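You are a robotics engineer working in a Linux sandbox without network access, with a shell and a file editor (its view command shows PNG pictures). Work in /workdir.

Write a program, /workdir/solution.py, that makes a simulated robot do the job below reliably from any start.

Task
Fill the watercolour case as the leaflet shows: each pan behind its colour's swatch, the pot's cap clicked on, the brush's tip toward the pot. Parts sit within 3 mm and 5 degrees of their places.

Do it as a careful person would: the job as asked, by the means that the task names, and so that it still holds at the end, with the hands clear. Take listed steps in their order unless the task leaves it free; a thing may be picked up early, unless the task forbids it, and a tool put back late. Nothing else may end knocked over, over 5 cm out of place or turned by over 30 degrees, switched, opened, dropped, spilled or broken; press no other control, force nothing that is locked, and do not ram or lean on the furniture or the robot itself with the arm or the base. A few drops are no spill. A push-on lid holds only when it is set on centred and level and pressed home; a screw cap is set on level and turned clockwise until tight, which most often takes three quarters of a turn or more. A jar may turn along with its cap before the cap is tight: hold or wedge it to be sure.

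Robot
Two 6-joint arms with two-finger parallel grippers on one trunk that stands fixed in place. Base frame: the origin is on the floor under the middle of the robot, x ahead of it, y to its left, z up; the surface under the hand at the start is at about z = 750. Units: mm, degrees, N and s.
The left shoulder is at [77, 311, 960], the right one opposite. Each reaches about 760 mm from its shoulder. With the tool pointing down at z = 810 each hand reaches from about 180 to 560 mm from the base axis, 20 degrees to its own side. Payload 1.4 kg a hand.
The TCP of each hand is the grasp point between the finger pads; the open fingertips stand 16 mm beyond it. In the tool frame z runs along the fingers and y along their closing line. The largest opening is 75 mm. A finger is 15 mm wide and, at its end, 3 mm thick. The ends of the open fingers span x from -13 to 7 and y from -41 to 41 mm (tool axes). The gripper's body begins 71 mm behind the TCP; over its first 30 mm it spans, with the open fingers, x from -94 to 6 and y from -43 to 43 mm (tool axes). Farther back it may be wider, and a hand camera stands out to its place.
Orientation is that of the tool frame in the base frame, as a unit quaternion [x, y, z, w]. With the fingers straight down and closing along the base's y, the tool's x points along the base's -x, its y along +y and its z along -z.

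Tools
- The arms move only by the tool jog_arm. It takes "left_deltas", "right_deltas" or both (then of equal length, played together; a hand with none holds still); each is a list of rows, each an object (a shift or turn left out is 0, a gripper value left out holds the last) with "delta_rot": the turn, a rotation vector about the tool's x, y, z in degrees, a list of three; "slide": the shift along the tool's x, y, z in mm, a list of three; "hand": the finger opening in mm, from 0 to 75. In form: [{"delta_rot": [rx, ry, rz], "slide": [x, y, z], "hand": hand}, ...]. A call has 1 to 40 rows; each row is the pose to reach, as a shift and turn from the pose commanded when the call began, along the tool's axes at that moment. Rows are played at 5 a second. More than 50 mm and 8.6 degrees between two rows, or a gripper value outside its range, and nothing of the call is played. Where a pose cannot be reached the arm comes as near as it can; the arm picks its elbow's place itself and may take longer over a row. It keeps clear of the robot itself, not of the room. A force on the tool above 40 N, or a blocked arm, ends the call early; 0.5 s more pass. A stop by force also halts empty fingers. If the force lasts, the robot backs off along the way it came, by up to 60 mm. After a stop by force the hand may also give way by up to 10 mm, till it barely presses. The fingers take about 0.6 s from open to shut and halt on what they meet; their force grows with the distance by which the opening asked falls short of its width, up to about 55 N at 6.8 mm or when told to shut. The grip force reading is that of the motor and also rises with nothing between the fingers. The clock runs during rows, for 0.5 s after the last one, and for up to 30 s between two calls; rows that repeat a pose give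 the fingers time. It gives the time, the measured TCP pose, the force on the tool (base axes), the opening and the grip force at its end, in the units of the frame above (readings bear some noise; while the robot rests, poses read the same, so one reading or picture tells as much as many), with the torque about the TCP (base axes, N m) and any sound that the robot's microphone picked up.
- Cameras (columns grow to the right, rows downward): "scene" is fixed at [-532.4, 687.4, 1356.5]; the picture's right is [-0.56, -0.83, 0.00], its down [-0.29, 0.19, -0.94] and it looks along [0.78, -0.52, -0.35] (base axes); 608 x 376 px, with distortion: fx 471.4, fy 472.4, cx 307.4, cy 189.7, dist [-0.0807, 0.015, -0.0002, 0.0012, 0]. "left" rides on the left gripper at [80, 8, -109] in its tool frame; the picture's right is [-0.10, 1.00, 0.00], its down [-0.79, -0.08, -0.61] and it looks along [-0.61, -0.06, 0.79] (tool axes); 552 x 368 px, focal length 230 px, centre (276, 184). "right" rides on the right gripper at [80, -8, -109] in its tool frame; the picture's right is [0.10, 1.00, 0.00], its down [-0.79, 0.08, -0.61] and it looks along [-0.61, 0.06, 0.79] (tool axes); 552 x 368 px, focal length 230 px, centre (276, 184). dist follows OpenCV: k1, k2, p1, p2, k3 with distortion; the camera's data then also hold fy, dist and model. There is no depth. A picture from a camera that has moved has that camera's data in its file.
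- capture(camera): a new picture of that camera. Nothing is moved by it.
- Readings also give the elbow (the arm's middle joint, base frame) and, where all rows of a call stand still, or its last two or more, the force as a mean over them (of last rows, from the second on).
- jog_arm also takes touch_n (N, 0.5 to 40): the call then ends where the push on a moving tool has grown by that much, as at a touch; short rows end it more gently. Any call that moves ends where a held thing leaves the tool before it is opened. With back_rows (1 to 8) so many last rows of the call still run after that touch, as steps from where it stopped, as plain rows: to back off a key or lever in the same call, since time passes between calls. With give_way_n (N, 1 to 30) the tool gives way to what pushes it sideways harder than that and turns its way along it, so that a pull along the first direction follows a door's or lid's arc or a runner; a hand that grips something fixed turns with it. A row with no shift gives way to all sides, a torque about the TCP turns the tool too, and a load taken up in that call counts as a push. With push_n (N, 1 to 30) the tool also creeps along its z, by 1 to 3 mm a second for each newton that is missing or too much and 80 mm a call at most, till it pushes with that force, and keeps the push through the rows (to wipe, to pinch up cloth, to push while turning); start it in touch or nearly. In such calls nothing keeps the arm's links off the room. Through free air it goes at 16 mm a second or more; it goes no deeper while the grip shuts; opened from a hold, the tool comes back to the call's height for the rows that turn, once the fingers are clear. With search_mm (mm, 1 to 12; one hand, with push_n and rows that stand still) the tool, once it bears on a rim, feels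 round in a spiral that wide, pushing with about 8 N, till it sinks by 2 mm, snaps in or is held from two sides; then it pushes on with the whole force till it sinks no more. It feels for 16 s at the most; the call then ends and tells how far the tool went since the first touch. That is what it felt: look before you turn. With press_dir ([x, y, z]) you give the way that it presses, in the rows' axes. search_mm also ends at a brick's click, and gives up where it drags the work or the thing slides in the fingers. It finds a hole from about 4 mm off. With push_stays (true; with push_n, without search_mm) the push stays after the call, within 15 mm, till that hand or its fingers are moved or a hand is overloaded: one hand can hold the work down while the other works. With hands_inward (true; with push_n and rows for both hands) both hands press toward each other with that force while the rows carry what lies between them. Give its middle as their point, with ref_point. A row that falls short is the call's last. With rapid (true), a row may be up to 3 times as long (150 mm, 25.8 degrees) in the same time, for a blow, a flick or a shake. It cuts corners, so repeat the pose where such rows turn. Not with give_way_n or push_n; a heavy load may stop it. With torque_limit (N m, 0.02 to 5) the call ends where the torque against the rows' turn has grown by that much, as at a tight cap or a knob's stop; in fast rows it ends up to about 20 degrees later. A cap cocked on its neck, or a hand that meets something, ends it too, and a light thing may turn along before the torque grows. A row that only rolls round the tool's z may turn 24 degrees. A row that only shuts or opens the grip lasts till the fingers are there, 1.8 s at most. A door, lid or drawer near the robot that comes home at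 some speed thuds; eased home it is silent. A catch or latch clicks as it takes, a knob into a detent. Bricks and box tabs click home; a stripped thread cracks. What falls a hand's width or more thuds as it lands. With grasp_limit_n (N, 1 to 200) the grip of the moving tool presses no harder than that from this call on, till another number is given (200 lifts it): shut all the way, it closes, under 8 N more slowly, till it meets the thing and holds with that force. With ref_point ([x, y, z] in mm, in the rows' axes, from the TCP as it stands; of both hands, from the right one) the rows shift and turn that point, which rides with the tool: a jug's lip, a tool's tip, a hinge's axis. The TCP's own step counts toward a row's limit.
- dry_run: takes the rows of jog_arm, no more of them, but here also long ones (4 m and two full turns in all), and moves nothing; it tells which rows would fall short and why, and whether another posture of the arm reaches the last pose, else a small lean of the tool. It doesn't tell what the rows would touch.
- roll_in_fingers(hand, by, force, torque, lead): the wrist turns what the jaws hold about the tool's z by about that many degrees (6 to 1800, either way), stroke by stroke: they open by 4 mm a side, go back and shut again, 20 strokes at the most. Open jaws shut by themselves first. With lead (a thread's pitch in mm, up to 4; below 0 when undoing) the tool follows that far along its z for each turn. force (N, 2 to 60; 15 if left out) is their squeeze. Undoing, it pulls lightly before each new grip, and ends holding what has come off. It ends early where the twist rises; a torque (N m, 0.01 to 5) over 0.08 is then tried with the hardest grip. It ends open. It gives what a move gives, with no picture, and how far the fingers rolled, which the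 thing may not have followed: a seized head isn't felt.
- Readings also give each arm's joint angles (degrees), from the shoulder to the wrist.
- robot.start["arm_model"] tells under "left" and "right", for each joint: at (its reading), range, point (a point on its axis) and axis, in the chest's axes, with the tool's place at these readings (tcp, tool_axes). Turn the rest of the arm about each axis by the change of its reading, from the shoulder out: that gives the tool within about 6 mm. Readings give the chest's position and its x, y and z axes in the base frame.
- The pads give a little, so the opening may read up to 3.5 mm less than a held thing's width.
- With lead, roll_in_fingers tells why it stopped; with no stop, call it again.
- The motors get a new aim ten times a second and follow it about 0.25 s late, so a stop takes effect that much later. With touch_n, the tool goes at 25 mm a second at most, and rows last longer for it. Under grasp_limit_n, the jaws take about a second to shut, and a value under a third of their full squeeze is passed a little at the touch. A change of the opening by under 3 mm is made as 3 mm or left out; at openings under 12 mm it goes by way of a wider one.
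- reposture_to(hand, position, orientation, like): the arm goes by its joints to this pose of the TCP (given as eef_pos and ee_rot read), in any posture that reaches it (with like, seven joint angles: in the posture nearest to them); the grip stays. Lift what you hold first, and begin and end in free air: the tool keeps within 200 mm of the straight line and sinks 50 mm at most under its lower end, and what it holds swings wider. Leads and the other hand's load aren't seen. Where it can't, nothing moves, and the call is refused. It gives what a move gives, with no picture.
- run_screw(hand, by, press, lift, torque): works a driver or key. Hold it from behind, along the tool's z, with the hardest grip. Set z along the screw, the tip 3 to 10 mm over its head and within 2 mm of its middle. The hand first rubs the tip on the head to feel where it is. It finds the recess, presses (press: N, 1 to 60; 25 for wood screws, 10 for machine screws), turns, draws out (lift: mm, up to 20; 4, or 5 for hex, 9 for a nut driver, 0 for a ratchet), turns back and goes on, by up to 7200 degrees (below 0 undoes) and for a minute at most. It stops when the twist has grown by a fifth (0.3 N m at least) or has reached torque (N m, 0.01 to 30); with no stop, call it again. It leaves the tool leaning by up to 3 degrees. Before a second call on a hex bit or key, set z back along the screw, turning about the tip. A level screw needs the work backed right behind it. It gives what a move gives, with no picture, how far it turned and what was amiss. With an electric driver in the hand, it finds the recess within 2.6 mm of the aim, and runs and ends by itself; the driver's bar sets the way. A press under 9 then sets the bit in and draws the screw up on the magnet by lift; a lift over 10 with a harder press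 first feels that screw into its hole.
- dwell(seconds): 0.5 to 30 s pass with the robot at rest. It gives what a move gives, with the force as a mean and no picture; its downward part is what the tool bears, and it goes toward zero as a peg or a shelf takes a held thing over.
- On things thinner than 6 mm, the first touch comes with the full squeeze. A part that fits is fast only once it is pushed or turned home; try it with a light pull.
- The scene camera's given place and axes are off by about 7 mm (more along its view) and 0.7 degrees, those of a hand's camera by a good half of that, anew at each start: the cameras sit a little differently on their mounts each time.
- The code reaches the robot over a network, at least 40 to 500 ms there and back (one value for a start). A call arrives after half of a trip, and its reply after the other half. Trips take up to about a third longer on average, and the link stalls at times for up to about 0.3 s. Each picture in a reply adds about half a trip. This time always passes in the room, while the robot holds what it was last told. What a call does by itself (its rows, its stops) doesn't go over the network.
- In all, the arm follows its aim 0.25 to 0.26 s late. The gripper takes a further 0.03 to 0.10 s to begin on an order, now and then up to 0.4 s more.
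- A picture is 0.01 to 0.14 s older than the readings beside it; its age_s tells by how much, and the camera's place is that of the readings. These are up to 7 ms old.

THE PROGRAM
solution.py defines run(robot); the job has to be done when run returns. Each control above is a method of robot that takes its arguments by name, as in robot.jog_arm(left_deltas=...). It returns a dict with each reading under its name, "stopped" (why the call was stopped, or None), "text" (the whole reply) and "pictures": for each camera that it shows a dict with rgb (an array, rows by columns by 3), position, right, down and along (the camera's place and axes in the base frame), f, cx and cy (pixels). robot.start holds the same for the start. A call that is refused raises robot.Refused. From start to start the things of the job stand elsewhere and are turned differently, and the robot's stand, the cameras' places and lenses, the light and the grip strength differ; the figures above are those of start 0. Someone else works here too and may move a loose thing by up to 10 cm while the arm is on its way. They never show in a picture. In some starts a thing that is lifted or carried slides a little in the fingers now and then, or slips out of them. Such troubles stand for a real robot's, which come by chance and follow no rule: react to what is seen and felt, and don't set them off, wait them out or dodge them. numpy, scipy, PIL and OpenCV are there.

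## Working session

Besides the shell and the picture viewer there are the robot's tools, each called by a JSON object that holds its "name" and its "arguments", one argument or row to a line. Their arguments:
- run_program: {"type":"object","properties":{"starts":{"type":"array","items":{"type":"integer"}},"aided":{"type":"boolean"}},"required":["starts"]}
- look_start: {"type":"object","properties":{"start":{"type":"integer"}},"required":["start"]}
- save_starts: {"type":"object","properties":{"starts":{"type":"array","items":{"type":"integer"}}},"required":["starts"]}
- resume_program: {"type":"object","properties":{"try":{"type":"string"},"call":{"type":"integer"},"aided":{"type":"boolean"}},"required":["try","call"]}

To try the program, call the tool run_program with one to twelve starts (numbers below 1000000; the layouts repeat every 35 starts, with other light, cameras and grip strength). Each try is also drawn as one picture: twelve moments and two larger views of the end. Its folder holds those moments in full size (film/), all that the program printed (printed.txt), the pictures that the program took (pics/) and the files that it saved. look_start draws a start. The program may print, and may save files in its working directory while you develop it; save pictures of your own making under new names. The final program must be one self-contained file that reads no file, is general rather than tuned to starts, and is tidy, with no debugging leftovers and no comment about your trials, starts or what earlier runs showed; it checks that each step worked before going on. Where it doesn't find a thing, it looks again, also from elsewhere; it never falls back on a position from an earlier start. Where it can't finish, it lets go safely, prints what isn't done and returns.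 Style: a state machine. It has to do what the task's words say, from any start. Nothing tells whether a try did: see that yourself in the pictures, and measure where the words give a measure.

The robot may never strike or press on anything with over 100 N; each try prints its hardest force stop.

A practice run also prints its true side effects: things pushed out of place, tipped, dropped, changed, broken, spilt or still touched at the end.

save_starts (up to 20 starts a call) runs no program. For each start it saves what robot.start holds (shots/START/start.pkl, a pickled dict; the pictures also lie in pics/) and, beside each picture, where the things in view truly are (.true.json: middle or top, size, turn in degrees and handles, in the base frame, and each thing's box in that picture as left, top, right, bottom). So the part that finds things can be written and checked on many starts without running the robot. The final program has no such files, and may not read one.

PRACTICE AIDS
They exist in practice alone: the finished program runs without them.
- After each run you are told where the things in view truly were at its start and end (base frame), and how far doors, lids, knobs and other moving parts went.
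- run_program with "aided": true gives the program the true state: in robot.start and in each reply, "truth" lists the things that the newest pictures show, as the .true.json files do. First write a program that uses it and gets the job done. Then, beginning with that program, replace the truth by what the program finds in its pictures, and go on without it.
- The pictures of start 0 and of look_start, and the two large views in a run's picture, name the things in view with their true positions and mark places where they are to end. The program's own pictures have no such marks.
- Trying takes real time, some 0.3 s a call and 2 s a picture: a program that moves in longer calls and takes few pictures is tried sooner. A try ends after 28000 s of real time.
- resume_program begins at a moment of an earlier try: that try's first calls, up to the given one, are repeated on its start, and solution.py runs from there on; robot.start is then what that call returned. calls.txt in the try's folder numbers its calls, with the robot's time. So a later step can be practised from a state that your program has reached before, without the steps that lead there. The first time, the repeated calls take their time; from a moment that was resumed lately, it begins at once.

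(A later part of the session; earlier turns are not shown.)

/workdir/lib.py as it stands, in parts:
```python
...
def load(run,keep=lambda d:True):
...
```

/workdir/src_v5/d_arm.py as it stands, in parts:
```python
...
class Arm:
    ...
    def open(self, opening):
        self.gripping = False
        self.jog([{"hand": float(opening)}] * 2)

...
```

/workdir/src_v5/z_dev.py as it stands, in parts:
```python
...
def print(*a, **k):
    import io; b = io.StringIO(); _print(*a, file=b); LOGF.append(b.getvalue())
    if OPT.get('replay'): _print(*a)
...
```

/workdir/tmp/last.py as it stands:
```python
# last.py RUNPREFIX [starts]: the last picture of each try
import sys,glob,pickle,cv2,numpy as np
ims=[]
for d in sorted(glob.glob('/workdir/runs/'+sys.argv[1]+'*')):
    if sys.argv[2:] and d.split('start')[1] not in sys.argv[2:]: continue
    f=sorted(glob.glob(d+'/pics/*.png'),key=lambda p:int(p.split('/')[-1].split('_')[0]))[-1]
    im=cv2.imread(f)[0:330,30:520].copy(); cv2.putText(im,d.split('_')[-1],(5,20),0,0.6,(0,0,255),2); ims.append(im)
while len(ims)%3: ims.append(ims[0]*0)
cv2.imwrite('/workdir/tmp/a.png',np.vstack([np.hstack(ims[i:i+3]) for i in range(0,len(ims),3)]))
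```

View /workdir/tmp/a.png

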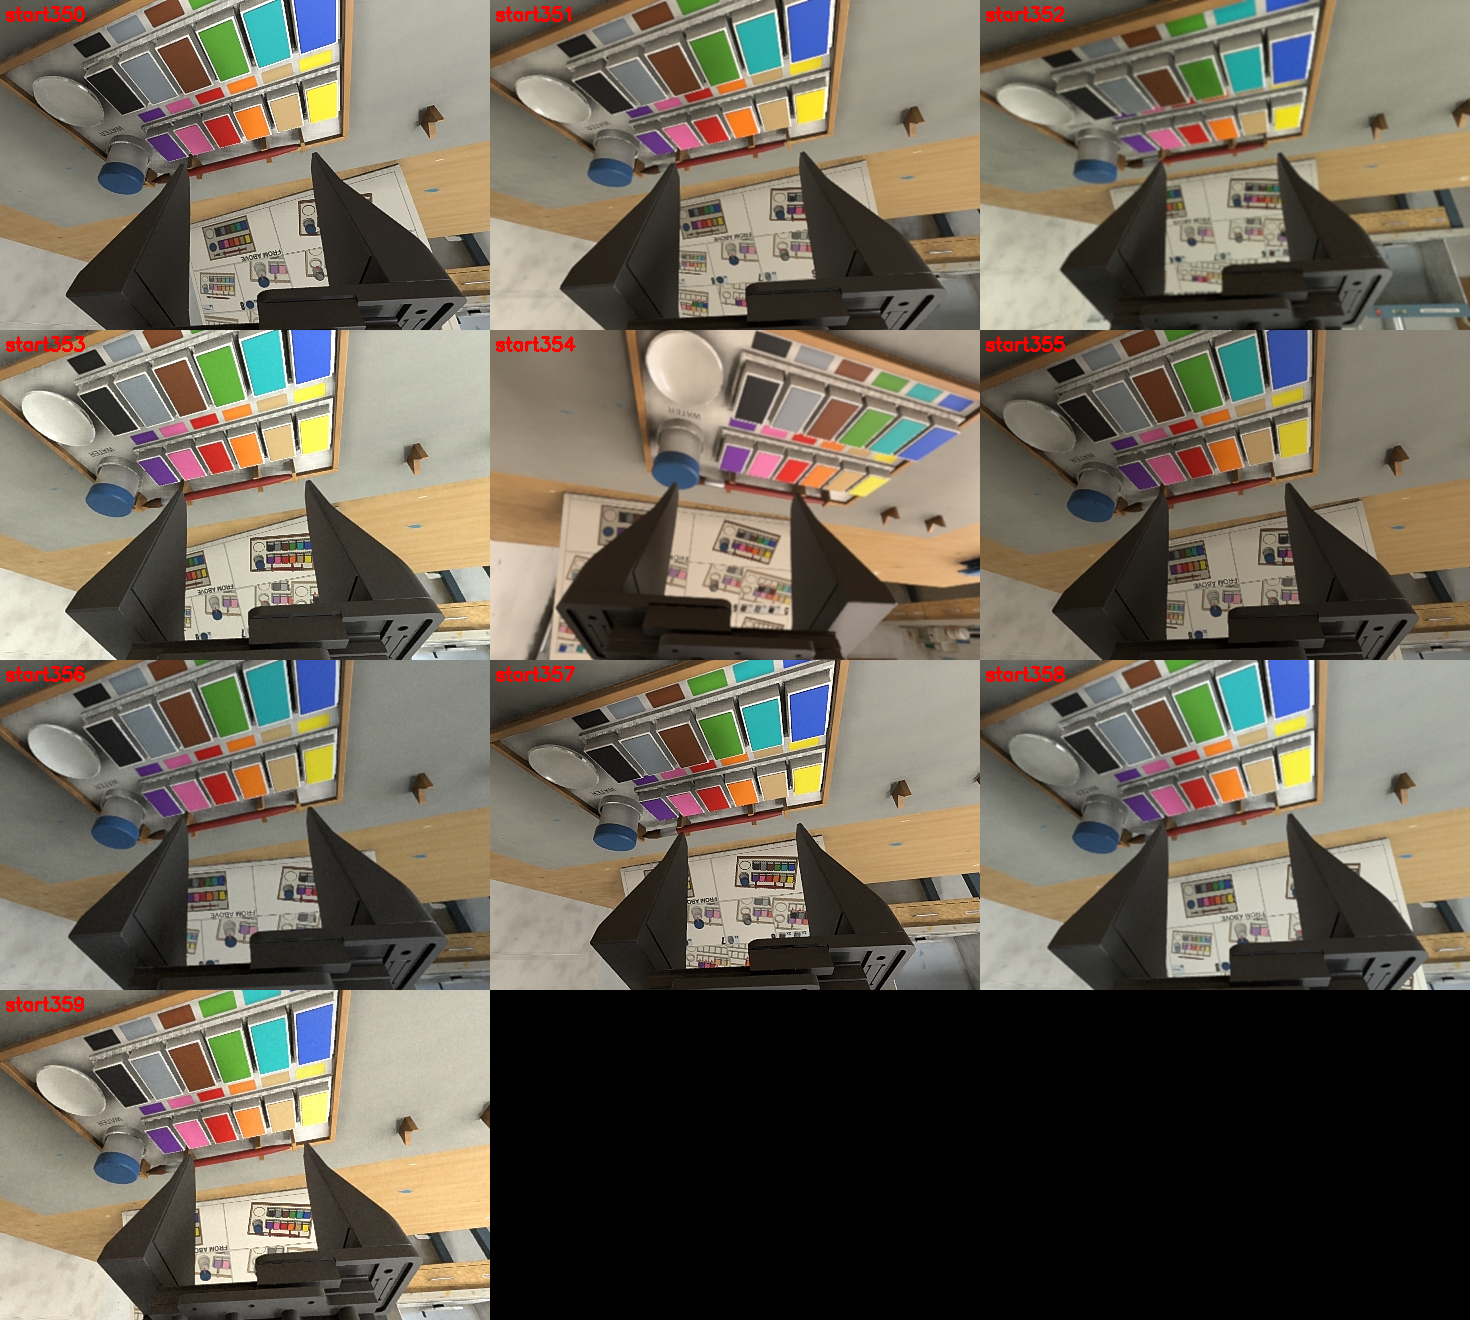

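View /workdir/runs/033_start352/film.png

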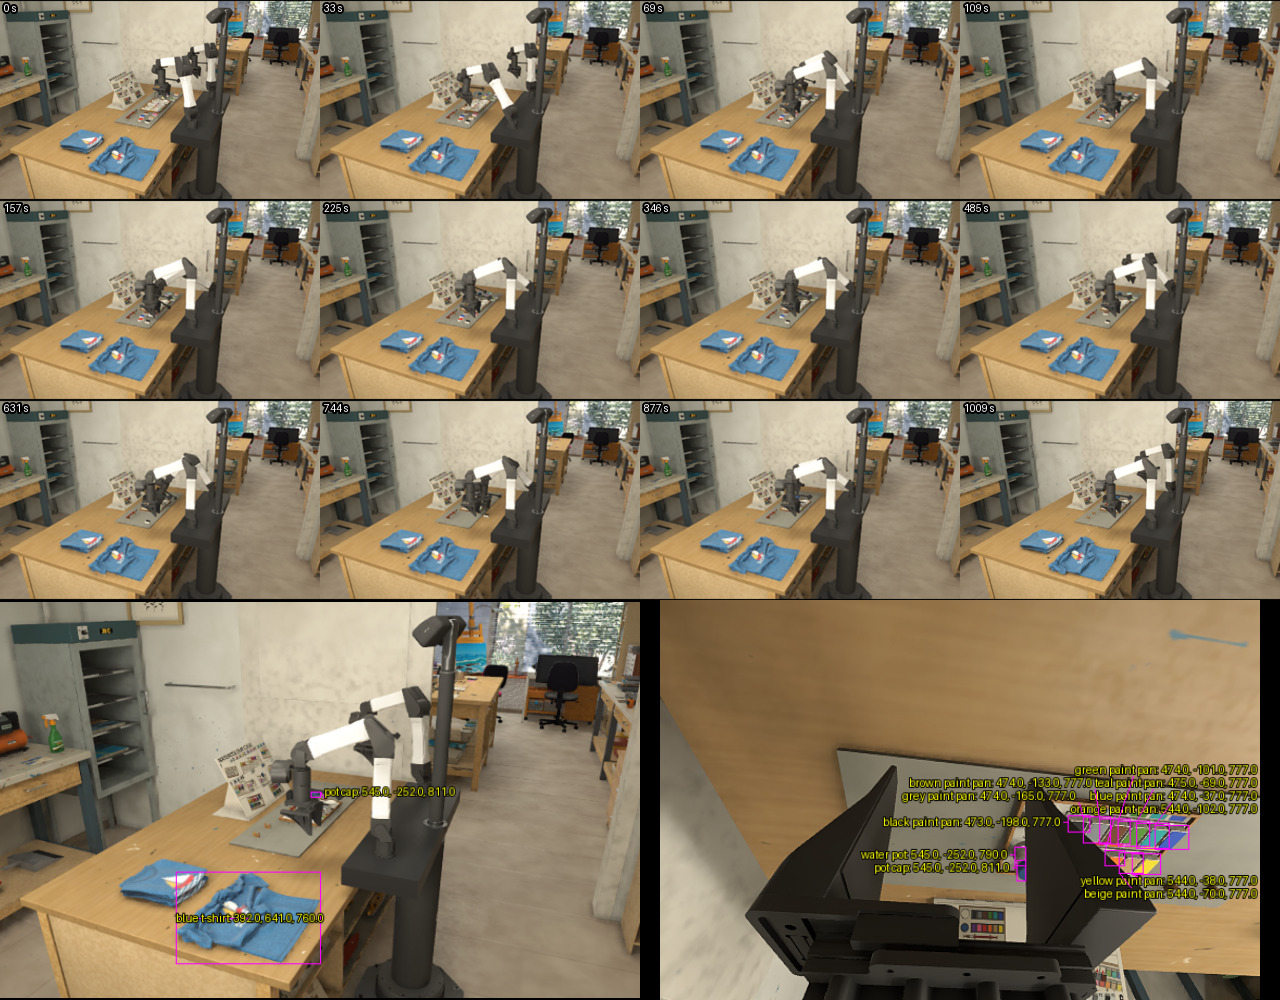

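```bash
cd /workdir && ls shots | head -5; ls shots/0 shots/0/pics; python - <<'E'
import json,glob
for f in glob.glob('/workdir/shots/0/pics/*scene*.true.json')+glob.glob('/workdir/shots/0/pics/*left*.true.json'):
    d=json.load(open(f)); 
    print(f, type(d))
    for x in (d if isinstance(d,list) else d.get('things',d)):
        if any(k in str(x) for k in ('brush','case','place','goal','mark')): print(x)
E
cat > tmp/t40.py <<'E'
import pickle,glob,sys,numpy as np
for d in sorted(glob.glob('/workdir/runs/0[23]*')):
    if d.split('/')[-1][:3]<'027': continue
    try: st,log=pickle.load(open(d+'/rec.pkl','rb'))
    except Exception: continue
    b=c=None
    for l in log[::-1]:
        if l[0]=='cap' and l[2]['truth']:
            for x in l[2]['truth']:
                if b is None and x['name']=='mop brush': b=x
                if c is None and 'case' in x['name']: c=x
        if b and c: break
    if b and c:
        a=np.radians(c['yaw']+90); v=np.array(b['centre'])-c['centre']
        print(d.split('/')[-1], np.round([v[0]*np.cos(a)+v[1]*np.sin(a), -v[0]*np.sin(a)+v[1]*np.cos(a), b['centre'][2]],1), b['yaw'], b['tilt'], b['size'], c['centre'], c['yaw'])
E
python tmp/t40.py
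```

```text
0
1
10
11
12
shots/0:
pics
start.pkl

shots/0/pics:
000_left.json
000_left.png
000_left.true.json
000_right.json
000_right.png
000_right.true.json
000_scene.json
000_scene.png
000_scene.true.json
/workdir/shots/0/pics/000_scene.true.json <class 'dict'>
{'name': 'mop brush', 'centre': [620.0, 207.0, 778.0], 'size': [13.0, 13.0, 187.0], 'yaw': 54.0, 'tilt': 90, 'foot_top_z': [772.0, 785.0], 'box': [192, 219, 252, 237]}
/workdir/shots/0/pics/000_left.true.json <class 'dict'>
{'name': 'mop brush', 'centre': [620.0, 207.0, 778.0], 'size': [13.0, 13.0, 187.0], 'yaw': 54.0, 'tilt': 90, 'foot_top_z': [772.0, 785.0], 'box': [222, 259, 236, 264]}
027_start112 [100. 257. 778.] 65.0 90 [13.0, 13.0, 187.0] [520.0, -50.0, 775.0] -90.0
028_start112 [100. 257. 778.] 63.0 90 [13.0, 13.0, 187.0] [520.0, -50.0, 775.0] -90.0
029_start141 [ 70.  -8. 786.] 0.0 90 [13.0, 13.0, 187.0] [570.0, 0.0, 775.0] -90.0
029_start145 [ 70.  -7. 786.] 0.0 90 [13.0, 13.0, 187.0] [520.0, -50.0, 775.0] -90.0
029_start148 [ 70.  -8. 786.] 0.0 90 [13.0, 13.0, 187.0] [520.0, 0.0, 775.0] -90.0
029_start149 [ 70.  -8. 786.] 0.0 90 [13.0, 13.0, 187.0] [520.0, 0.0, 775.0] -90.0
029_start151 [100. 257. 778.] 25.0 90 [13.0, 13.0, 187.0] [520.0, -50.0, 775.0] -90.0
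029_start153 [ 70.  -8. 786.] 0.0 90 [13.0, 13.0, 187.0] [520.0, 0.0, 775.0] -90.0
029_start155 [ 70.  -8. 786.] 0.0 90 [13.0, 13.0, 187.0] [520.0, -100.0, 775.0] -90.0
029_start157 [ 70.  -9. 786.] 0.0 90 [13.0, 13.0, 187.0] [570.0, 0.0, 775.0] -90.0
030_start151 [ 70.  -7. 786.] 0.0 90 [13.0, 13.0, 187.0] [520.0, -50.0, 775.0] -90.0
030_start158 [ 70.  -6. 786.] 0.0 90 [13.0, 13.0, 187.0] [520.0, -150.0, 775.0] -90.0
030_start162 [ 70.  -8. 786.] 0.0 90 [13.0, 13.0, 187.0] [570.0, -50.0, 775.0] -90.0
030_start165 [ 70.  -9. 786.] 0.0 90 [13.0, 13.0, 187.0] [570.0, 0.0, 775.0] -90.0
030_start167 [ 70.  -7. 786.] 0.0 90 [13.0, 13.0, 187.0] [570.0, -100.0, 775.0] -90.0
030_start171 [ 70.  -9. 786.] 0.0 90 [13.0, 13.0, 187.0] [520.0, 50.0, 775.0] -90.0
030_start173 [ 70.  -9. 786.] 180.0 90 [13.0, 13.0, 187.0] [520.0, -150.0, 775.0] -90.0
030_start177 [ 70.  -8. 786.] 0.0 90 [13.0, 13.0, 187.0] [520.0, -150.0, 775.0] -90.0
031_start192 [ 70.  -8. 786.] 0.0 90 [13.0, 13.0, 187.0] [570.0, 0.0, 775.0] -90.0
031_start193 [ 70.  -9. 786.] 0.0 90 [13.0, 13.0, 187.0] [520.0, -150.0, 775.0] -90.0
031_start197 [ 70.  -6. 786.] 0.0 90 [13.0, 13.0, 187.0] [570.0, -50.0, 775.0] -90.0
031_start200 [ 70.  -7. 786.] 0.0 90 [13.0, 13.0, 187.0] [570.0, 0.0, 775.0] -90.0
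031_start202 [-158.  104.  756.] -179.0 89 [13.0, 13.0, 187.0] [570.0, -100.0, 775.0] -90.0
031_start208 [-131.  140.  756.] 0.0 89 [13.0, 13.0, 187.0] [520.0, -151.0, 775.0] -90.0
031_start211 [ 70.  -9. 786.] 0.0 90 [13.0, 13.0, 187.0] [570.0, 0.0, 775.0] -90.0
031_start212 [ 70.  -7. 786.] 0.0 90 [13.0, 13.0, 187.0] [520.0, -150.0, 775.0] -90.0
032_start200 [ 70.  -7. 786.] 0.0 90 [13.0, 13.0, 187.0] [570.0, 0.0, 775.0] -90.0
032_start202 [ 70.  -7. 786.] 0.0 90 [13.0, 13.0, 187.0] [570.0, -100.0, 775.0] -90.0
032_start208 [ 70. -10. 786.] -180.0 90 [13.0, 13.0, 187.0] [520.0, -149.0, 775.0] -90.0
032_start211 [ 70.  -8. 786.] 0.0 90 [13.0, 13.0, 187.0] [570.0, 0.0, 775.0] -90.0
032_start232 [ 70.  -9. 786.] 0.0 90 [13.0, 13.0, 187.0] [570.0, -50.0, 775.0] -90.0
032_start237 [ 70.  -9. 786.] 0.0 90 [13.0, 13.0, 187.0] [570.0, -100.0, 775.0] -90.0
032_start243 [ 70.  -7. 786.] 180.0 90 [13.0, 13.0, 187.0] [520.0, -150.0, 775.0] -90.0
032_start247 [ 70.  -8. 786.] 0.0 90 [13.0, 13.0, 187.0] [520.0, -149.0, 775.0] -90.0
```

View /workdir/start0/pics/000_left.png

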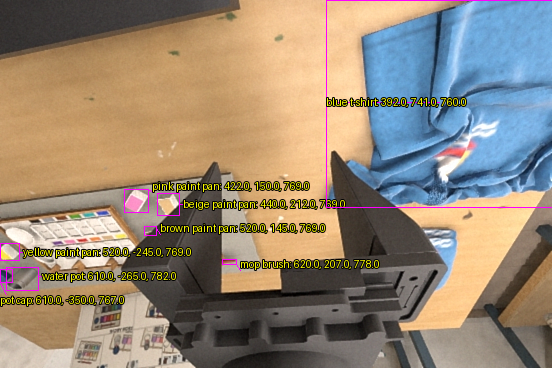

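{"name": "run_program", "arguments": {
  "starts": [360,361,362,363,364,365,366,367,368,369,370,371]
}}

```text
start 360: the program ran to its end; ended at 677 s after 463 calls; force stops 0; side effects: none; picture: runs/034_start360/film.png
truly, at the start (base frame, mm): yellow paint pan middle [520.0, -195.0, 769.0], turned -93.0 degrees; beige paint pan middle [440.0, 262.0, 769.0], turned -89.0 degrees; orange paint pan middle [440.0, -329.0, 769.0], turned -87.0 degrees; red paint pan middle [520.0, 329.0, 769.0], turned -83.0 degrees; pink paint pan middle [440.0, 195.0, 769.0], turned -100.0 degrees; purple paint pan middle [536.0, -243.0, 769.0], turned -177.0 degrees; blue paint pan middle [520.0, 262.0, 769.0], turned -94.0 degrees; teal paint pan middle [539.0, -324.0, 769.0], turned -91.0 degrees; green paint pan middle [440.0, -195.0, 769.0], turned -88.0 degrees; brown paint pan middle [520.0, 195.0, 769.0], turned -84.0 degrees; grey paint pan middle [440.0, -262.0, 769.0], turned -98.0 degrees; black paint pan middle [440.0, 329.0, 769.0], turned -99.0 degrees; water pot middle [610.0, -215.0, 782.0], turned -90.0 degrees; mop brush middle [620.0, 257.0, 778.0], turned 54.0 degrees; pot cap middle [610.0, -300.0, 767.0], turned -90.0 degrees; blue t-shirt middle [392.0, 791.0, 760.0], its own corners (two of the hem, then the upper outer ends) [[192.0, 942.0, 752.0], [215.0, 630.0, 752.0], [504.0, 579.0, 754.0], [489.0, 964.0, 751.0]], the middle of its top edge [500.0, 792.0, 752.0], 56% lying open
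truly, at the end (base frame, mm): yellow paint pan middle [544.0, 113.0, 777.0], turned -90.0 degrees; beige paint pan middle [544.0, 81.0, 777.0], turned -90.0 degrees; orange paint pan middle [544.0, 49.0, 777.0], turned -90.0 degrees; red paint pan middle [544.0, 17.0, 777.0], turned -90.0 degrees; pink paint pan middle [544.0, -15.0, 777.0], turned -90.0 degrees; purple paint pan middle [544.0, -47.0, 777.0], turned 90.0 degrees; blue paint pan middle [474.0, 113.0, 777.0], turned -90.0 degrees; teal paint pan middle [474.0, 81.0, 777.0], turned -90.0 degrees; green paint pan middle [474.0, 49.0, 777.0], turned -90.0 degrees; brown paint pan middle [474.0, 17.0, 777.0], turned -90.0 degrees; grey paint pan middle [474.0, -15.0, 777.0], turned -91.0 degrees; black paint pan middle [474.0, -47.0, 777.0], turned -90.0 degrees; water pot middle [546.0, -101.0, 790.0], turned -101.0 degrees; mop brush middle [590.0, -8.0, 786.0], turned 0.0 degrees; pot cap middle [546.0, -101.0, 811.0], turned -58.0 degrees
The case is filled.

start 361: the program ran to its end; ended at 836 s after 452 calls; force stops 0; side effects: none; picture: runs/034_start361/film.png
truly, at the start (base frame, mm): yellow paint pan middle [520.0, -245.0, 769.0], turned -93.0 degrees; beige paint pan middle [452.0, 222.0, 769.0], turned 178.0 degrees; orange paint pan middle [440.0, -379.0, 769.0], turned -87.0 degrees; red paint pan middle [520.0, 279.0, 769.0], turned -83.0 degrees; pink paint pan middle [440.0, 145.0, 769.0], turned -100.0 degrees; purple paint pan middle [539.0, -330.0, 769.0], turned -179.0 degrees; blue paint pan middle [520.0, 212.0, 769.0], turned -94.0 degrees; teal paint pan middle [520.0, -379.0, 769.0], turned -92.0 degrees; green paint pan middle [440.0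, -245.0, 769.0], turned -88.0 degrees; brown paint pan middle [520.0, 145.0, 769.0], turned -84.0 degrees; grey paint pan middle [440.0, -312.0, 769.0], turned -98.0 degrees; black paint pan middle [440.0, 279.0, 769.0], turned -99.0 degrees; water pot middle [610.0, -265.0, 782.0], turned -90.0 degrees; mop brush middle [620.0, 207.0, 778.0], turned 54.0 degrees; pot cap middle [610.0, -350.0, 767.0], turned -90.0 degrees; watercolour case middle [520.0, -50.0, 775.0], turned -90.0 degrees
truly, at the end (base frame, mm): yellow paint pan middle [544.0, 63.0, 777.0], turned -90.0 degrees; beige paint pan middle [544.0, 31.0, 777.0], turned -90.0 degrees; orange paint pan middle [544.0, -1.0, 777.0], turned -90.0 degrees; red paint pan middle [544.0, -33.0, 777.0], turned -90.0 degrees; pink paint pan middle [544.0, -65.0, 777.0], turned -90.0 degrees; purple paint pan middle [544.0, -98.0, 777.0], turned 90.0 degrees; blue paint pan middle [474.0, 63.0, 777.0], turned -90.0 degrees; teal paint pan middle [474.0, 31.0, 777.0], turned -90.0 degrees; green paint pan middle [474.0, -1.0, 777.0], turned -90.0 degrees; brown paint pan middle [474.0, -33.0, 777.0], turned -90.0 degrees; grey paint pan middle [474.0, -65.0, 777.0], turned -90.0 degrees; black paint pan middle [474.0, -98.0, 777.0], turned -90.0 degrees; water pot middle [546.0, -151.0, 790.0], turned -94.0 degrees; mop brush middle [590.0, -59.0, 786.0], turned 0.0 degrees; pot cap middle [546.0, -151.0, 811.0], turned -64.0 degrees; blue t-shirt middle [392.0, 741.0, 760.0], its own corners (two of the hem, then the upper outer ends) [[192.0, 892.0, 752.0], [215.0, 580.0, 752.0], [505.0, 529.0, 754.0], [489.0, 914.0, 751.0]], the middle of its top edge [500.0, 741.0, 752.0], 56% lying open
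The case is filled.

start 362: the program ran to its end; ended at 697 s after 465 calls; force stops 0; side effects: none; picture: runs/034_start362/film.png
truly, at the start (base frame, mm): yellow paint pan middle [520.0, -295.0, 769.0], turned -93.0 degrees; beige paint pan middle [450.0, 147.0, 769.0], turned 61.0 degrees; orange paint pan middle [440.0, -429.0, 769.0], turned -87.0 degrees; red paint pan middle [520.0, 229.0, 769.0], turned -83.0 degrees; pink paint pan middle [440.0, 95.0, 769.0], turned -100.0 degrees; purple paint pan middle [520.0, -362.0, 769.0], turned -82.0 degrees; blue paint pan middle [520.0, 162.0, 769.0], turned -94.0 degrees; teal paint pan middle [520.0, -429.0, 769.0], turned -92.0 degrees; green paint pan middle [440.0, -295.0, 769.0], turned -88.0 degrees; brown paint pan middle [520.0, 95.0, 769.0], turned -84.0 degrees; grey paint pan middle [440.0, -362.0, 769.0], turned -98.0 degrees; black paint pan middle [440.0, 229.0, 769.0], turned -99.0 degrees; water pot middle [610.0, -324.0, 782.0], turned -1.0 degrees; mop brush middle [620.0, 157.0, 778.0], turned 55.0 degrees; pot cap middle [610.0, -400.0, 767.0], turned -90.0 degrees; blue t-shirt middle [392.0, 691.0, 760.0], its own corners (two of the hem, then the upper outer ends) [[192.0, 842.0, 752.0], [215.0, 530.0, 752.0], [505.0, 479.0, 754.0], [489.0, 864.0, 751.0]], the middle of its top edge [500.0, 691.0, 752.0], 56% lying open
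truly, at the end (base frame, mm): yellow paint pan middle [545.0, 13.0, 777.0], turned -90.0 degrees; beige paint pan middle [545.0, -19.0, 777.0], turned 90.0 degrees; orange paint pan middle [545.0, -51.0, 777.0], turned -90.0 degrees; red paint pan middle [545.0, -83.0, 777.0], turned -90.0 degrees; pink paint pan middle [545.0, -115.0, 777.0], turned -90.0 degrees; purple paint pan middle [544.0, -148.0, 777.0], turned -90.0 degrees; blue paint pan middle [475.0, 13.0, 777.0], turned -90.0 degrees; teal paint pan middle [475.0, -19.0, 777.0], turned -90.0 degrees; green paint pan middle [475.0, -51.0, 777.0], turned -90.0 degrees; brown paint pan middle [474.0, -83.0, 777.0], turned -90.0 degrees; grey paint pan middle [474.0, -115.0, 777.0], turned -90.0 degrees; black paint pan middle [474.0, -148.0, 777.0], turned -90.0 degrees; water pot middle [546.0, -202.0, 790.0], turned 2.0 degrees; mop brush middle [590.0, -108.0, 786.0], turned 0.0 degrees; pot cap middle [546.0, -202.0, 811.0], turned -126.0 degrees; blue t-shirt middle [392.0, 691.0, 760.0], its own corners (two of the hem, then the upper outer ends) [[192.0, 842.0, 752.0], [215.0, 530.0, 752.0], [505.0, 479.0, 754.0], [489.0, 864.0, 751.0]], the middle of its top edge [500.0, 691.0, 752.0], 56% lying open
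The case is filled.

start 363: the program ran to its end; ended at 698 s after 476 calls; force stops 0; side effects: none; picture: runs/034_start363/film.png
truly, at the start (base frame, mm): yellow paint pan middle [520.0, -195.0, 769.0], turned -93.0 degrees; beige paint pan middle [440.0, 262.0, 769.0], turned -89.0 degrees; orange paint pan middle [455.0, -315.0, 769.0], turned 74.0 degrees; red paint pan middle [507.0, 312.0, 769.0], turned -73.0 degrees; pink paint pan middle [440.0, 195.0, 769.0], turned -100.0 degrees; purple paint pan middle [520.0, -262.0, 769.0], turned -82.0 degrees; blue paint pan middle [520.0, 262.0, 769.0], turned -94.0 degrees; teal paint pan middle [520.0, -329.0, 769.0], turned -92.0 degrees; green paint pan middle [445.0, -209.0, 769.0], turned -99.0 degrees; brown paint pan middle [520.0, 195.0, 769.0], turned -84.0 degrees; grey paint pan middle [440.0, -262.0, 769.0], turned -98.0 degrees; black paint pan middle [440.0, 329.0, 769.0], turned -99.0 degrees; water pot middle [610.0, -215.0, 782.0], turned -90.0 degrees; mop brush middle [620.0, 257.0, 778.0], turned 53.0 degrees; pot cap middle [610.0, -300.0, 767.0], turned -90.0 degrees; watercolour case middle [520.0, 0.0, 775.0], turned -90.0 degrees
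truly, at the end (base frame, mm): yellow paint pan middle [544.0, 113.0, 777.0], turned -90.0 degrees; beige paint pan middle [545.0, 81.0, 777.0], turned -90.0 degrees; orange paint pan middle [544.0, 49.0, 777.0], turned 90.0 degrees; red paint pan middle [544.0, 17.0, 777.0], turned -90.0 degrees; pink paint pan middle [545.0, -15.0, 777.0], turned -90.0 degrees; purple paint pan middle [544.0, -47.0, 777.0], turned -90.0 degrees; blue paint pan middle [475.0, 113.0, 777.0], turned -90.0 degrees; teal paint pan middle [475.0, 81.0, 777.0], turned -90.0 degrees; green paint pan middle [475.0, 49.0, 777.0], turned -90.0 degrees; brown paint pan middle [475.0, 17.0, 777.0], turned -90.0 degrees; grey paint pan middle [474.0, -15.0, 777.0], turned -90.0 degrees; black paint pan middle [474.0, -47.0, 777.0], turned -90.0 degrees; water pot middle [546.0, -101.0, 790.0], turned -85.0 degrees; mop brush middle [590.0, -10.0, 786.0], turned 0.0 degrees; pot cap middle [546.0, -101.0, 811.0], turned -35.0 degrees; blue t-shirt middle [392.0, 791.0, 760.0], its own corners (two of the hem, then the upper outer ends) [[192.0, 942.0, 752.0], [215.0, 630.0, 752.0], [505.0, 579.0, 754.0], [489.0, 964.0, 751.0]], the middle of its top edge [500.0, 791.0, 752.0], 56% lying open
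The case is filled.

start 364: the program ran to its end; ended at 777 s after 492 calls; force stops 0; side effects: none; picture: runs/034_start364/film.png
truly, at the start (base frame, mm): yellow paint pan middle [520.0, -295.0, 769.0], turned -93.0 degrees; beige paint pan middle [428.0, 166.0, 769.0], turned -130.0 degrees; orange paint pan middle [440.0, -429.0, 769.0], turned -87.0 degrees; red paint pan middle [520.0, 229.0, 769.0], turned -83.0 degrees; pink paint pan middle [440.0, 95.0, 769.0], turned -100.0 degrees; purple paint pan middle [520.0, -362.0, 769.0], turned -82.0 degrees; blue paint pan middle [530.0, 148.0, 769.0], turned -34.0 degrees; teal paint pan middle [520.0, -429.0, 769.0], turned -92.0 degrees; green paint pan middle [440.0, -295.0, 769.0], turned -88.0 degrees; brown paint pan middle [520.0, 95.0, 769.0], turned -84.0 degrees; grey paint pan middle [440.0, -362.0, 769.0], turned -98.0 degrees; black paint pan middle [440.0, 229.0, 769.0], turned -99.0 degrees; water pot middle [616.0, -305.0, 782.0], turned 2.0 degrees; mop brush middle [620.0, 157.0, 778.0], turned 55.0 degrees; pot cap middle [610.0, -400.0, 767.0], turned -90.0 degrees; blue t-shirt middle [392.0, 691.0, 760.0], its own corners (two of the hem, then the upper outer ends) [[192.0, 842.0, 752.0], [215.0, 530.0, 752.0], [505.0, 479.0, 754.0], [489.0, 864.0, 751.0]], the middle of its top edge [500.0, 691.0, 752.0], 56% lying open
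truly, at the end (base frame, mm): yellow paint pan middle [544.0, 13.0, 777.0], turned -90.0 degrees; beige paint pan middle [544.0, -19.0, 777.0], turned -90.0 degrees; orange paint pan middle [544.0, -51.0, 777.0], turned -90.0 degrees; red paint pan middle [544.0, -83.0, 777.0], turned -90.0 degrees; pink paint pan middle [544.0, -115.0, 777.0], turned -90.0 degrees; purple paint pan middle [544.0, -147.0, 777.0], turned -90.0 degrees; blue paint pan middle [474.0, 13.0, 777.0], turned -90.0 degrees; teal paint pan middle [474.0, -19.0, 777.0], turned -90.0 degrees; green paint pan middle [474.0, -51.0, 777.0], turned -90.0 degrees; brown paint pan middle [474.0, -83.0, 777.0], turned -90.0 degrees; grey paint pan middle [474.0, -115.0, 777.0], turned -90.0 degrees; black paint pan middle [474.0, -147.0, 777.0], turned -90.0 degrees; water pot middle [546.0, -201.0, 790.0], turned 2.0 degrees; mop brush middle [590.0, -109.0, 786.0], turned 0.0 degrees; pot cap middle [546.0, -201.0, 811.0], turned -63.0 degrees; blue t-shirt middle [392.0, 691.0, 760.0], its own corners (two of the hem, then the upper outer ends) [[192.0, 842.0, 752.0], [215.0, 530.0, 752.0], [505.0, 479.0, 754.0], [489.0, 864.0, 751.0]], the middle of its top edge [500.0, 691.0, 752.0], 56% lying open
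The case is filled.

start 365: the program ran to its end; ended at 851 s after 526 calls; force stops 0; side effects: none; picture: runs/034_start365/film.png
truly, at the start (base frame, mm): yellow paint pan middle [520.0, -295.0, 769.0], turned -93.0 degrees; beige paint pan middle [428.0, 169.0, 769.0], turned -59.0 degrees; orange paint pan middle [440.0, -429.0, 769.0], turned -87.0 degrees; red paint pan middle [524.0, 247.0, 769.0], turned 153.0 degrees; pink paint pan middle [440.0, 95.0, 769.0], turned -100.0 degrees; purple paint pan middle [520.0, -362.0, 769.0], turned -82.0 degrees; blue paint pan middle [520.0, 162.0, 769.0], turned -94.0 degrees; teal paint pan middle [501.0, -436.0, 769.0], turned -169.0 degrees; green paint pan middle [431.0, -302.0, 769.0], turned 90.0 degrees; brown paint pan middle [520.0, 95.0, 769.0], turned -84.0 degrees; grey paint pan middle [425.0, -371.0, 769.0], turned 171.0 degrees; black paint pan middle [440.0, 229.0, 769.0], turned -99.0 degrees; water pot middle [610.0, -315.0, 782.0], turned -90.0 degrees; mop brush middle [620.0, 157.0, 778.0], turned 53.0 degrees; pot cap middle [610.0, -400.0, 767.0], turned -90.0 degrees; blue t-shirt middle [392.0, 691.0, 760.0], its own corners (two of the hem, then the upper outer ends) [[192.0, 842.0, 752.0], [215.0, 530.0, 752.0], [505.0, 479.0, 754.0], [489.0, 864.0, 751.0]], the middle of its top edge [500.0, 691.0, 752.0], 56% lying open
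truly, at the end (base frame, mm): yellow paint pan middle [544.0, 13.0, 777.0], turned -90.0 degrees; beige paint pan middle [544.0, -19.0, 777.0], turned -90.0 degrees; orange paint pan middle [544.0, -51.0, 777.0], turned -90.0 degrees; red paint pan middle [544.0, -84.0, 777.0], turned 90.0 degrees; pink paint pan middle [544.0, -115.0, 777.0], turned -90.0 degrees; purple paint pan middle [544.0, -147.0, 777.0], turned -90.0 degrees; blue paint pan middle [474.0, 13.0, 777.0], turned -90.0 degrees; teal paint pan middle [474.0, -19.0, 777.0], turned -90.0 degrees; green paint pan middle [474.0, -51.0, 777.0], turned 90.0 degrees; brown paint pan middle [474.0, -83.0, 777.0], turned -90.0 degrees; grey paint pan middle [474.0, -115.0, 777.0], turned 90.0 degrees; black paint pan middle [474.0, -147.0, 777.0], turned -90.0 degrees; water pot middle [546.0, -201.0, 790.0], turned -89.0 degrees; mop brush middle [590.0, -106.0, 786.0], turned 0.0 degrees; pot cap middle [546.0, -201.0, 811.0], turned -125.0 degrees; blue t-shirt middle [392.0, 691.0, 760.0], its own corners (two of the hem, then the upper outer ends) [[192.0, 842.0, 752.0], [215.0, 530.0, 752.0], [505.0, 479.0, 754.0], [489.0, 864.0, 751.0]], the middle of its top edge [500.0, 691.0, 752.0], 56% lying open
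pick: stopped in row 6 (right hand): the held thing left the tool; the commanded pose is now the measured one
The case is filled.

start 366: the program ran to its end; ended at 825 s after 536 calls; force stops 0; side effects: none; picture: runs/034_start366/film.png
truly, at the start (base frame, mm): yellow paint pan middle [521.0, -235.0, 769.0], turned -2.0 degrees; beige paint pan middle [440.0, 212.0, 769.0], turned -89.0 degrees; orange paint pan middle [440.0, -379.0, 769.0], turned -87.0 degrees; red paint pan middle [520.0, 279.0, 769.0], turned -83.0 degrees; pink paint pan middle [440.0, 145.0, 769.0], turned -100.0 degrees; purple paint pan middle [520.0, -312.0, 769.0], turned -82.0 degrees; blue paint pan middle [520.0, 212.0, 769.0], turned -94.0 degrees; teal paint pan middle [520.0, -379.0, 769.0], turned -92.0 degrees; green paint pan middle [440.0, -245.0, 769.0], turned -88.0 degrees; brown paint pan middle [520.0, 145.0, 769.0], turned -84.0 degrees; grey paint pan middle [440.0, -312.0, 769.0], turned -98.0 degrees; black paint pan middle [449.0, 263.0, 769.0], turned 178.0 degrees; water pot middle [610.0, -265.0, 782.0], turned -90.0 degrees; mop brush middle [620.0, 207.0, 778.0], turned 54.0 degrees; pot cap middle [627.0, -364.0, 767.0], turned 173.0 degrees; blue t-shirt middle [392.0, 741.0, 760.0], its own corners (two of the hem, then the upper outer ends) [[192.0, 892.0, 752.0], [215.0, 580.0, 752.0], [505.0, 529.0, 754.0], [489.0, 914.0, 751.0]], the middle of its top edge [500.0, 741.0, 752.0], 56% lying open
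truly, at the end (base frame, mm): yellow paint pan middle [545.0, 63.0, 777.0], turned -90.0 degrees; beige paint pan middle [544.0, 31.0, 777.0], turned -90.0 degrees; orange paint pan middle [545.0, -1.0, 777.0], turned -90.0 degrees; red paint pan middle [544.0, -33.0, 777.0], turned -90.0 degrees; pink paint pan middle [544.0, -65.0, 777.0], turned 90.0 degrees; purple paint pan middle [544.0, -98.0, 777.0], turned -90.0 degrees; blue paint pan middle [474.0, 63.0, 777.0], turned -90.0 degrees; teal paint pan middle [475.0, 31.0, 777.0], turned -90.0 degrees; green paint pan middle [474.0, -1.0, 777.0], turned -90.0 degrees; brown paint pan middle [474.0, -33.0, 777.0], turned -90.0 degrees; grey paint pan middle [474.0, -65.0, 777.0], turned -90.0 degrees; black paint pan middle [474.0, -98.0, 777.0], turned -90.0 degrees; water pot middle [546.0, -151.0, 790.0], turned -66.0 degrees; mop brush middle [590.0, -59.0, 786.0], turned 0.0 degrees; pot cap middle [546.0, -151.0, 811.0], turned 69.0 degrees; blue t-shirt middle [392.0, 741.0, 760.0], its own corners (two of the hem, then the upper outer ends) [[192.0, 892.0, 752.0], [215.0, 580.0, 752.0], [505.0, 529.0, 754.0], [489.0, 914.0, 751.0]], the middle of its top edge [500.0, 741.0, 752.0], 56% lying open
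pick: stopped in row 6 (right hand): the held thing left the tool; the commanded pose is now the measured one
put: the part does not show between the fingers
put: the part does not show between the fingers
The case is filled.

start 367: the program ran to its end; ended at 932 s after 543 calls; force stops 0; side effects: none; picture: runs/034_start367/film.png
truly, at the start (base frame, mm): yellow paint pan middle [570.0, -195.0, 769.0], turned -93.0 degrees; beige paint pan middle [480.0, 258.0, 769.0], turned -165.0 degrees; orange paint pan middle [490.0, -329.0, 769.0], turned -87.0 degrees; red paint pan middle [561.0, 330.0, 769.0], turned -159.0 degrees; pink paint pan middle [490.0, 195.0, 769.0], turned -100.0 degrees; purple paint pan middle [570.0, -262.0, 769.0], turned -82.0 degrees; blue paint pan middle [577.0, 269.0, 769.0], turned 148.0 degrees; teal paint pan middle [570.0, -329.0, 769.0], turned -92.0 degrees; green paint pan middle [490.0, -195.0, 769.0], turned -88.0 degrees; brown paint pan middle [570.0, 195.0, 769.0], turned -84.0 degrees; grey paint pan middle [490.0, -262.0, 769.0], turned -98.0 degrees; black paint pan middle [490.0, 329.0, 769.0], turned -99.0 degrees; water pot middle [666.0, -222.0, 782.0], turned 177.0 degrees; mop brush middle [670.0, 257.0, 778.0], turned 55.0 degrees; pot cap middle [660.0, -300.0, 767.0], turned -90.0 degrees; blue t-shirt middle [442.0, 791.0, 760.0], its own corners (two of the hem, then the upper outer ends) [[242.0, 942.0, 752.0], [265.0, 630.0, 752.0], [555.0, 579.0, 754.0], [539.0, 964.0, 751.0]], the middle of its top edge [550.0, 791.0, 752.0], 56% lying open
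truly, at the end (base frame, mm): yellow paint pan middle [595.0, 113.0, 777.0], turned -90.0 degrees; beige paint pan middle [595.0, 81.0, 777.0], turned -90.0 degrees; orange paint pan middle [595.0, 49.0, 777.0], turned -90.0 degrees; red paint pan middle [595.0, 17.0, 777.0], turned -90.0 degrees; pink paint pan middle [595.0, -15.0, 777.0], turned -90.0 degrees; purple paint pan middle [595.0, -47.0, 777.0], turned -90.0 degrees; blue paint pan middle [525.0, 113.0, 777.0], turned 90.0 degrees; teal paint pan middle [525.0, 81.0, 777.0], turned -90.0 degrees; green paint pan middle [525.0, 49.0, 777.0], turned -90.0 degrees; brown paint pan middle [525.0, 17.0, 777.0], turned -90.0 degrees; grey paint pan middle [525.0, -15.0, 777.0], turned -90.0 degrees; black paint pan middle [524.0, -47.0, 777.0], turned -90.0 degrees; water pot middle [597.0, -101.0, 790.0], turned 173.0 degrees; mop brush middle [640.0, -9.0, 786.0], turned 0.0 degrees; pot cap middle [597.0, -101.0, 811.0], turned -88.0 degrees
put: stopped in row 6 (left hand): the held thing left the tool; the commanded pose is now the measured one
The case is filled.

start 368: the program ran to its end; ended at 672 s after 427 calls; force stops 0; side effects: none; picture: runs/034_start368/film.png
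truly, at the start (base frame, mm): yellow paint pan middle [520.0, -345.0, 769.0], turned -93.0 degrees; beige paint pan middle [440.0, 112.0, 769.0], turned -89.0 degrees; orange paint pan middle [440.0, -479.0, 769.0], turned -87.0 degrees; red paint pan middle [520.0, 179.0, 769.0], turned -83.0 degrees; pink paint pan middle [440.0, 45.0, 769.0], turned -100.0 degrees; purple paint pan middle [520.0, -412.0, 769.0], turned -82.0 degrees; blue paint pan middle [519.0, 102.0, 769.0], turned -28.0 degrees; teal paint pan middle [520.0, -479.0, 769.0], turned -92.0 degrees; green paint pan middle [440.0, -345.0, 769.0], turned -88.0 degrees; brown paint pan middle [520.0, 45.0, 769.0], turned -84.0 degrees; grey paint pan middle [427.0, -423.0, 769.0], turned 6.0 degrees; black paint pan middle [427.0, 160.0, 769.0], turned 102.0 degrees; water pot middle [610.0, -365.0, 782.0], turned -90.0 degrees; mop brush middle [620.0, 107.0, 778.0], turned 54.0 degrees; pot cap middle [610.0, -450.0, 767.0], turned -90.0 degrees; blue t-shirt middle [392.0, 641.0, 760.0], its own corners (two of the hem, then the upper outer ends) [[192.0, 792.0, 752.0], [215.0, 480.0, 752.0], [505.0, 429.0, 754.0], [489.0, 814.0, 751.0]], the middle of its top edge [500.0, 641.0, 752.0], 56% lying open
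truly, at the end (base frame, mm): yellow paint pan middle [544.0, -37.0, 777.0], turned -90.0 degrees; beige paint pan middle [544.0, -69.0, 777.0], turned -90.0 degrees; orange paint pan middle [544.0, -101.0, 777.0], turned -90.0 degrees; red paint pan middle [544.0, -133.0, 777.0], turned -90.0 degrees; pink paint pan middle [544.0, -165.0, 777.0], turned -90.0 degrees; purple paint pan middle [544.0, -197.0, 777.0], turned -90.0 degrees; blue paint pan middle [474.0, -37.0, 777.0], turned -90.0 degrees; teal paint pan middle [474.0, -69.0, 777.0], turned -90.0 degrees; green paint pan middle [474.0, -101.0, 777.0], turned -90.0 degrees; brown paint pan middle [474.0, -133.0, 777.0], turned -90.0 degrees; grey paint pan middle [474.0, -165.0, 777.0], turned 90.0 degrees; black paint pan middle [474.0, -197.0, 777.0], turned 89.0 degrees; water pot middle [546.0, -251.0, 790.0], turned -98.0 degrees; mop brush middle [590.0, -158.0, 786.0], turned 0.0 degrees; pot cap middle [546.0, -251.0, 811.0], turned -92.0 degrees; blue t-shirt middle [392.0, 641.0, 760.0], its own corners (two of the hem, then the upper outer ends) [[192.0, 792.0, 752.0], [215.0, 480.0, 752.0], [505.0, 429.0, 754.0], [489.0, 814.0, 751.0]], the middle of its top edge [500.0, 641.0, 752.0], 56% lying open
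The case is filled.

start 369: the program ran to its end; ended at 831 s after 457 calls; force stops 0; side effects: none; picture: runs/034_start369/film.png
truly, at the start (base frame, mm): yellow paint pan middle [520.0, -245.0, 769.0], turned -93.0 degrees; beige paint pan middle [440.0, 212.0, 769.0], turned -89.0 degrees; orange paint pan middle [440.0, -379.0, 769.0], turned -87.0 degrees; red paint pan middle [520.0, 279.0, 769.0], turned -83.0 degrees; pink paint pan middle [459.0, 152.0, 769.0], turned -29.0 degrees; purple paint pan middle [520.0, -312.0, 769.0], turned -82.0 degrees; blue paint pan middle [526.0, 204.0, 769.0], turned 34.0 degrees; teal paint pan middle [530.0, -398.0, 769.0], turned -87.0 degrees; green paint pan middle [440.0, -245.0, 769.0], turned -88.0 degrees; brown paint pan middle [520.0, 145.0, 769.0], turned -84.0 degrees; grey paint pan middle [440.0, -312.0, 769.0], turned -98.0 degrees; black paint pan middle [440.0, 279.0, 769.0], turned -99.0 degrees; water pot middle [610.0, -265.0, 782.0], turned -90.0 degrees; mop brush middle [620.0, 207.0, 778.0], turned 54.0 degrees; pot cap middle [610.0, -350.0, 767.0], turned -90.0 degrees; blue t-shirt middle [392.0, 741.0, 760.0], its own corners (two of the hem, then the upper outer ends) [[192.0, 892.0, 752.0], [215.0, 580.0, 752.0], [504.0, 529.0, 754.0], [489.0, 914.0, 751.0]], the middle of its top edge [500.0, 742.0, 752.0], 56% lying open
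truly, at the end (base frame, mm): yellow paint pan middle [544.0, 63.0, 777.0], turned -90.0 degrees; beige paint pan middle [544.0, 31.0, 777.0], turned -90.0 degrees; orange paint pan middle [544.0, -1.0, 777.0], turned -90.0 degrees; red paint pan middle [544.0, -33.0, 777.0], turned -90.0 degrees; pink paint pan middle [544.0, -65.0, 777.0], turned -90.0 degrees; purple paint pan middle [544.0, -97.0, 777.0], turned -90.0 degrees; blue paint pan middle [474.0, 63.0, 777.0], turned 90.0 degrees; teal paint pan middle [474.0, 31.0, 777.0], turned -90.0 degrees; green paint pan middle [474.0, -1.0, 777.0], turned -90.0 degrees; brown paint pan middle [474.0, -33.0, 777.0], turned -90.0 degrees; grey paint pan middle [474.0, -65.0, 777.0], turned -90.0 degrees; black paint pan middle [474.0, -97.0, 777.0], turned -90.0 degrees; water pot middle [546.0, -151.0, 790.0], turned -82.0 degrees; mop brush middle [590.0, -58.0, 786.0], turned 0.0 degrees; pot cap middle [546.0, -151.0, 811.0], turned -40.0 degrees; blue t-shirt middle [392.0, 741.0, 760.0], its own corners (two of the hem, then the upper outer ends) [[192.0, 892.0, 752.0], [215.0, 580.0, 752.0], [504.0, 529.0, 754.0], [489.0, 914.0, 751.0]], the middle of its top edge [500.0, 742.0, 752.0], 56% lying open
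The case is filled.

start 370: the program ran to its end; ended at 699 s after 469 calls; force stops 0; side effects: none; picture: runs/034_start370/film.png
truly, at the start (base frame, mm): yellow paint pan middle [520.0, -245.0, 769.0], turned -93.0 degrees; beige paint pan middle [440.0, 212.0, 769.0], turned -89.0 degrees; orange paint pan middle [440.0, -379.0, 769.0], turned -87.0 degrees; red paint pan middle [520.0, 279.0, 769.0], turned -83.0 degrees; pink paint pan middle [440.0, 145.0, 769.0], turned -100.0 degrees; purple paint pan middle [520.0, -312.0, 769.0], turned -82.0 degrees; blue paint pan middle [501.0, 205.0, 769.0], turned 144.0 degrees; teal paint pan middle [520.0, -379.0, 769.0], turned -92.0 degrees; green paint pan middle [440.0, -245.0, 769.0], turned -88.0 degrees; brown paint pan middle [503.0, 132.0, 769.0], turned -95.0 degrees; grey paint pan middle [425.0, -318.0, 769.0], turned -148.0 degrees; black paint pan middle [440.0, 279.0, 769.0], turned -99.0 degrees; water pot middle [604.0, -274.0, 782.0], turned 44.0 degrees; mop brush middle [620.0, 207.0, 778.0], turned 55.0 degrees; pot cap middle [610.0, -350.0, 767.0], turned -90.0 degrees; blue t-shirt middle [392.0, 741.0, 760.0], its own corners (two of the hem, then the upper outer ends) [[192.0, 892.0, 752.0], [215.0, 580.0, 752.0], [505.0, 529.0, 754.0], [489.0, 914.0, 751.0]], the middle of its top edge [500.0, 741.0, 752.0], 56% lying open
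truly, at the end (base frame, mm): yellow paint pan middle [544.0, 63.0, 777.0], turned -90.0 degrees; beige paint pan middle [544.0, 31.0, 777.0], turned -90.0 degrees; orange paint pan middle [544.0, -1.0, 777.0], turned -90.0 degrees; red paint pan middle [544.0, -33.0, 777.0], turned -90.0 degrees; pink paint pan middle [544.0, -66.0, 777.0], turned -90.0 degrees; purple paint pan middle [544.0, -98.0, 777.0], turned -90.0 degrees; blue paint pan middle [474.0, 63.0, 777.0], turned 90.0 degrees; teal paint pan middle [474.0, 31.0, 777.0], turned -90.0 degrees; green paint pan middle [474.0, -1.0, 777.0], turned -90.0 degrees; brown paint pan middle [474.0, -33.0, 777.0], turned -90.0 degrees; grey paint pan middle [474.0, -65.0, 777.0], turned -90.0 degrees; black paint pan middle [474.0, -97.0, 777.0], turned -90.0 degrees; water pot middle [546.0, -151.0, 790.0], turned 46.0 degrees; mop brush middle [590.0, -59.0, 786.0], turned 0.0 degrees; pot cap middle [546.0, -151.0, 811.0], turned -127.0 degrees; watercolour case middle [520.0, -50.0, 775.0], turned -90.0 degrees
The case is filled.

start 371: the program ran to its end; ended at 742 s after 487 calls; force stops 0; side effects: none; picture: runs/034_start371/film.png
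truly, at the start (base frame, mm): yellow paint pan middle [520.0, -295.0, 769.0], turned -93.0 degrees; beige paint pan middle [440.0, 162.0, 769.0], turned -89.0 degrees; orange paint pan middle [440.0, -429.0, 769.0], turned -87.0 degrees; red paint pan middle [528.0, 247.0, 769.0], turned 22.0 degrees; pink paint pan middle [440.0, 95.0, 769.0], turned -100.0 degrees; purple paint pan middle [520.0, -362.0, 769.0], turned -82.0 degrees; blue paint pan middle [520.0, 162.0, 769.0], turned -94.0 degrees; teal paint pan middle [519.0, -441.0, 769.0], turned 100.0 degrees; green paint pan middle [447.0, -306.0, 769.0], turned 36.0 degrees; brown paint pan middle [520.0, 95.0, 769.0], turned -84.0 degrees; grey paint pan middle [440.0, -362.0, 769.0], turned -98.0 degrees; black paint pan middle [440.0, 229.0, 769.0], turned -99.0 degrees; water pot middle [610.0, -315.0, 782.0], turned -90.0 degrees; mop brush middle [620.0, 157.0, 778.0], turned 54.0 degrees; pot cap middle [626.0, -400.0, 767.0], turned 176.0 degrees; watercolour case middle [520.0, -100.0, 775.0], turned -90.0 degrees
truly, at the end (base frame, mm): yellow paint pan middle [545.0, 13.0, 777.0], turned -90.0 degrees; beige paint pan middle [544.0, -19.0, 777.0], turned -90.0 degrees; orange paint pan middle [544.0, -51.0, 777.0], turned -90.0 degrees; red paint pan middle [544.0, -83.0, 777.0], turned 90.0 degrees; pink paint pan middle [544.0, -115.0, 777.0], turned -90.0 degrees; purple paint pan middle [544.0, -147.0, 777.0], turned -90.0 degrees; blue paint pan middle [474.0, 13.0, 777.0], turned -90.0 degrees; teal paint pan middle [474.0, -19.0, 777.0], turned 90.0 degrees; green paint pan middle [474.0, -51.0, 777.0], turned 90.0 degrees; brown paint pan middle [474.0, -83.0, 777.0], turned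 -90.0 degrees; grey paint pan middle [474.0, -115.0, 777.0], turned -90.0 degrees; black paint pan middle [474.0, -147.0, 777.0], turned -90.0 degrees; water pot middle [546.0, -201.0, 790.0], turned -96.0 degrees; mop brush middle [590.0, -108.0, 786.0], turned 0.0 degrees; pot cap middle [546.0, -201.0, 811.0], turned 170.0 degrees; blue t-shirt middle [392.0, 691.0, 760.0], its own corners (two of the hem, then the upper outer ends) [[192.0, 842.0, 752.0], [215.0, 530.0, 752.0], [505.0, 479.0, 754.0], [489.0, 864.0, 751.0]], the middle of its top edge [500.0, 691.0, 752.0], 56% lying open
pick: stopped in row 6 (left hand): the held thing left the tool; the commanded pose is now the measured one
The case is filled.
```

```bash
cd /workdir && python tmp/last.py 034
```

```text
(no output)
```

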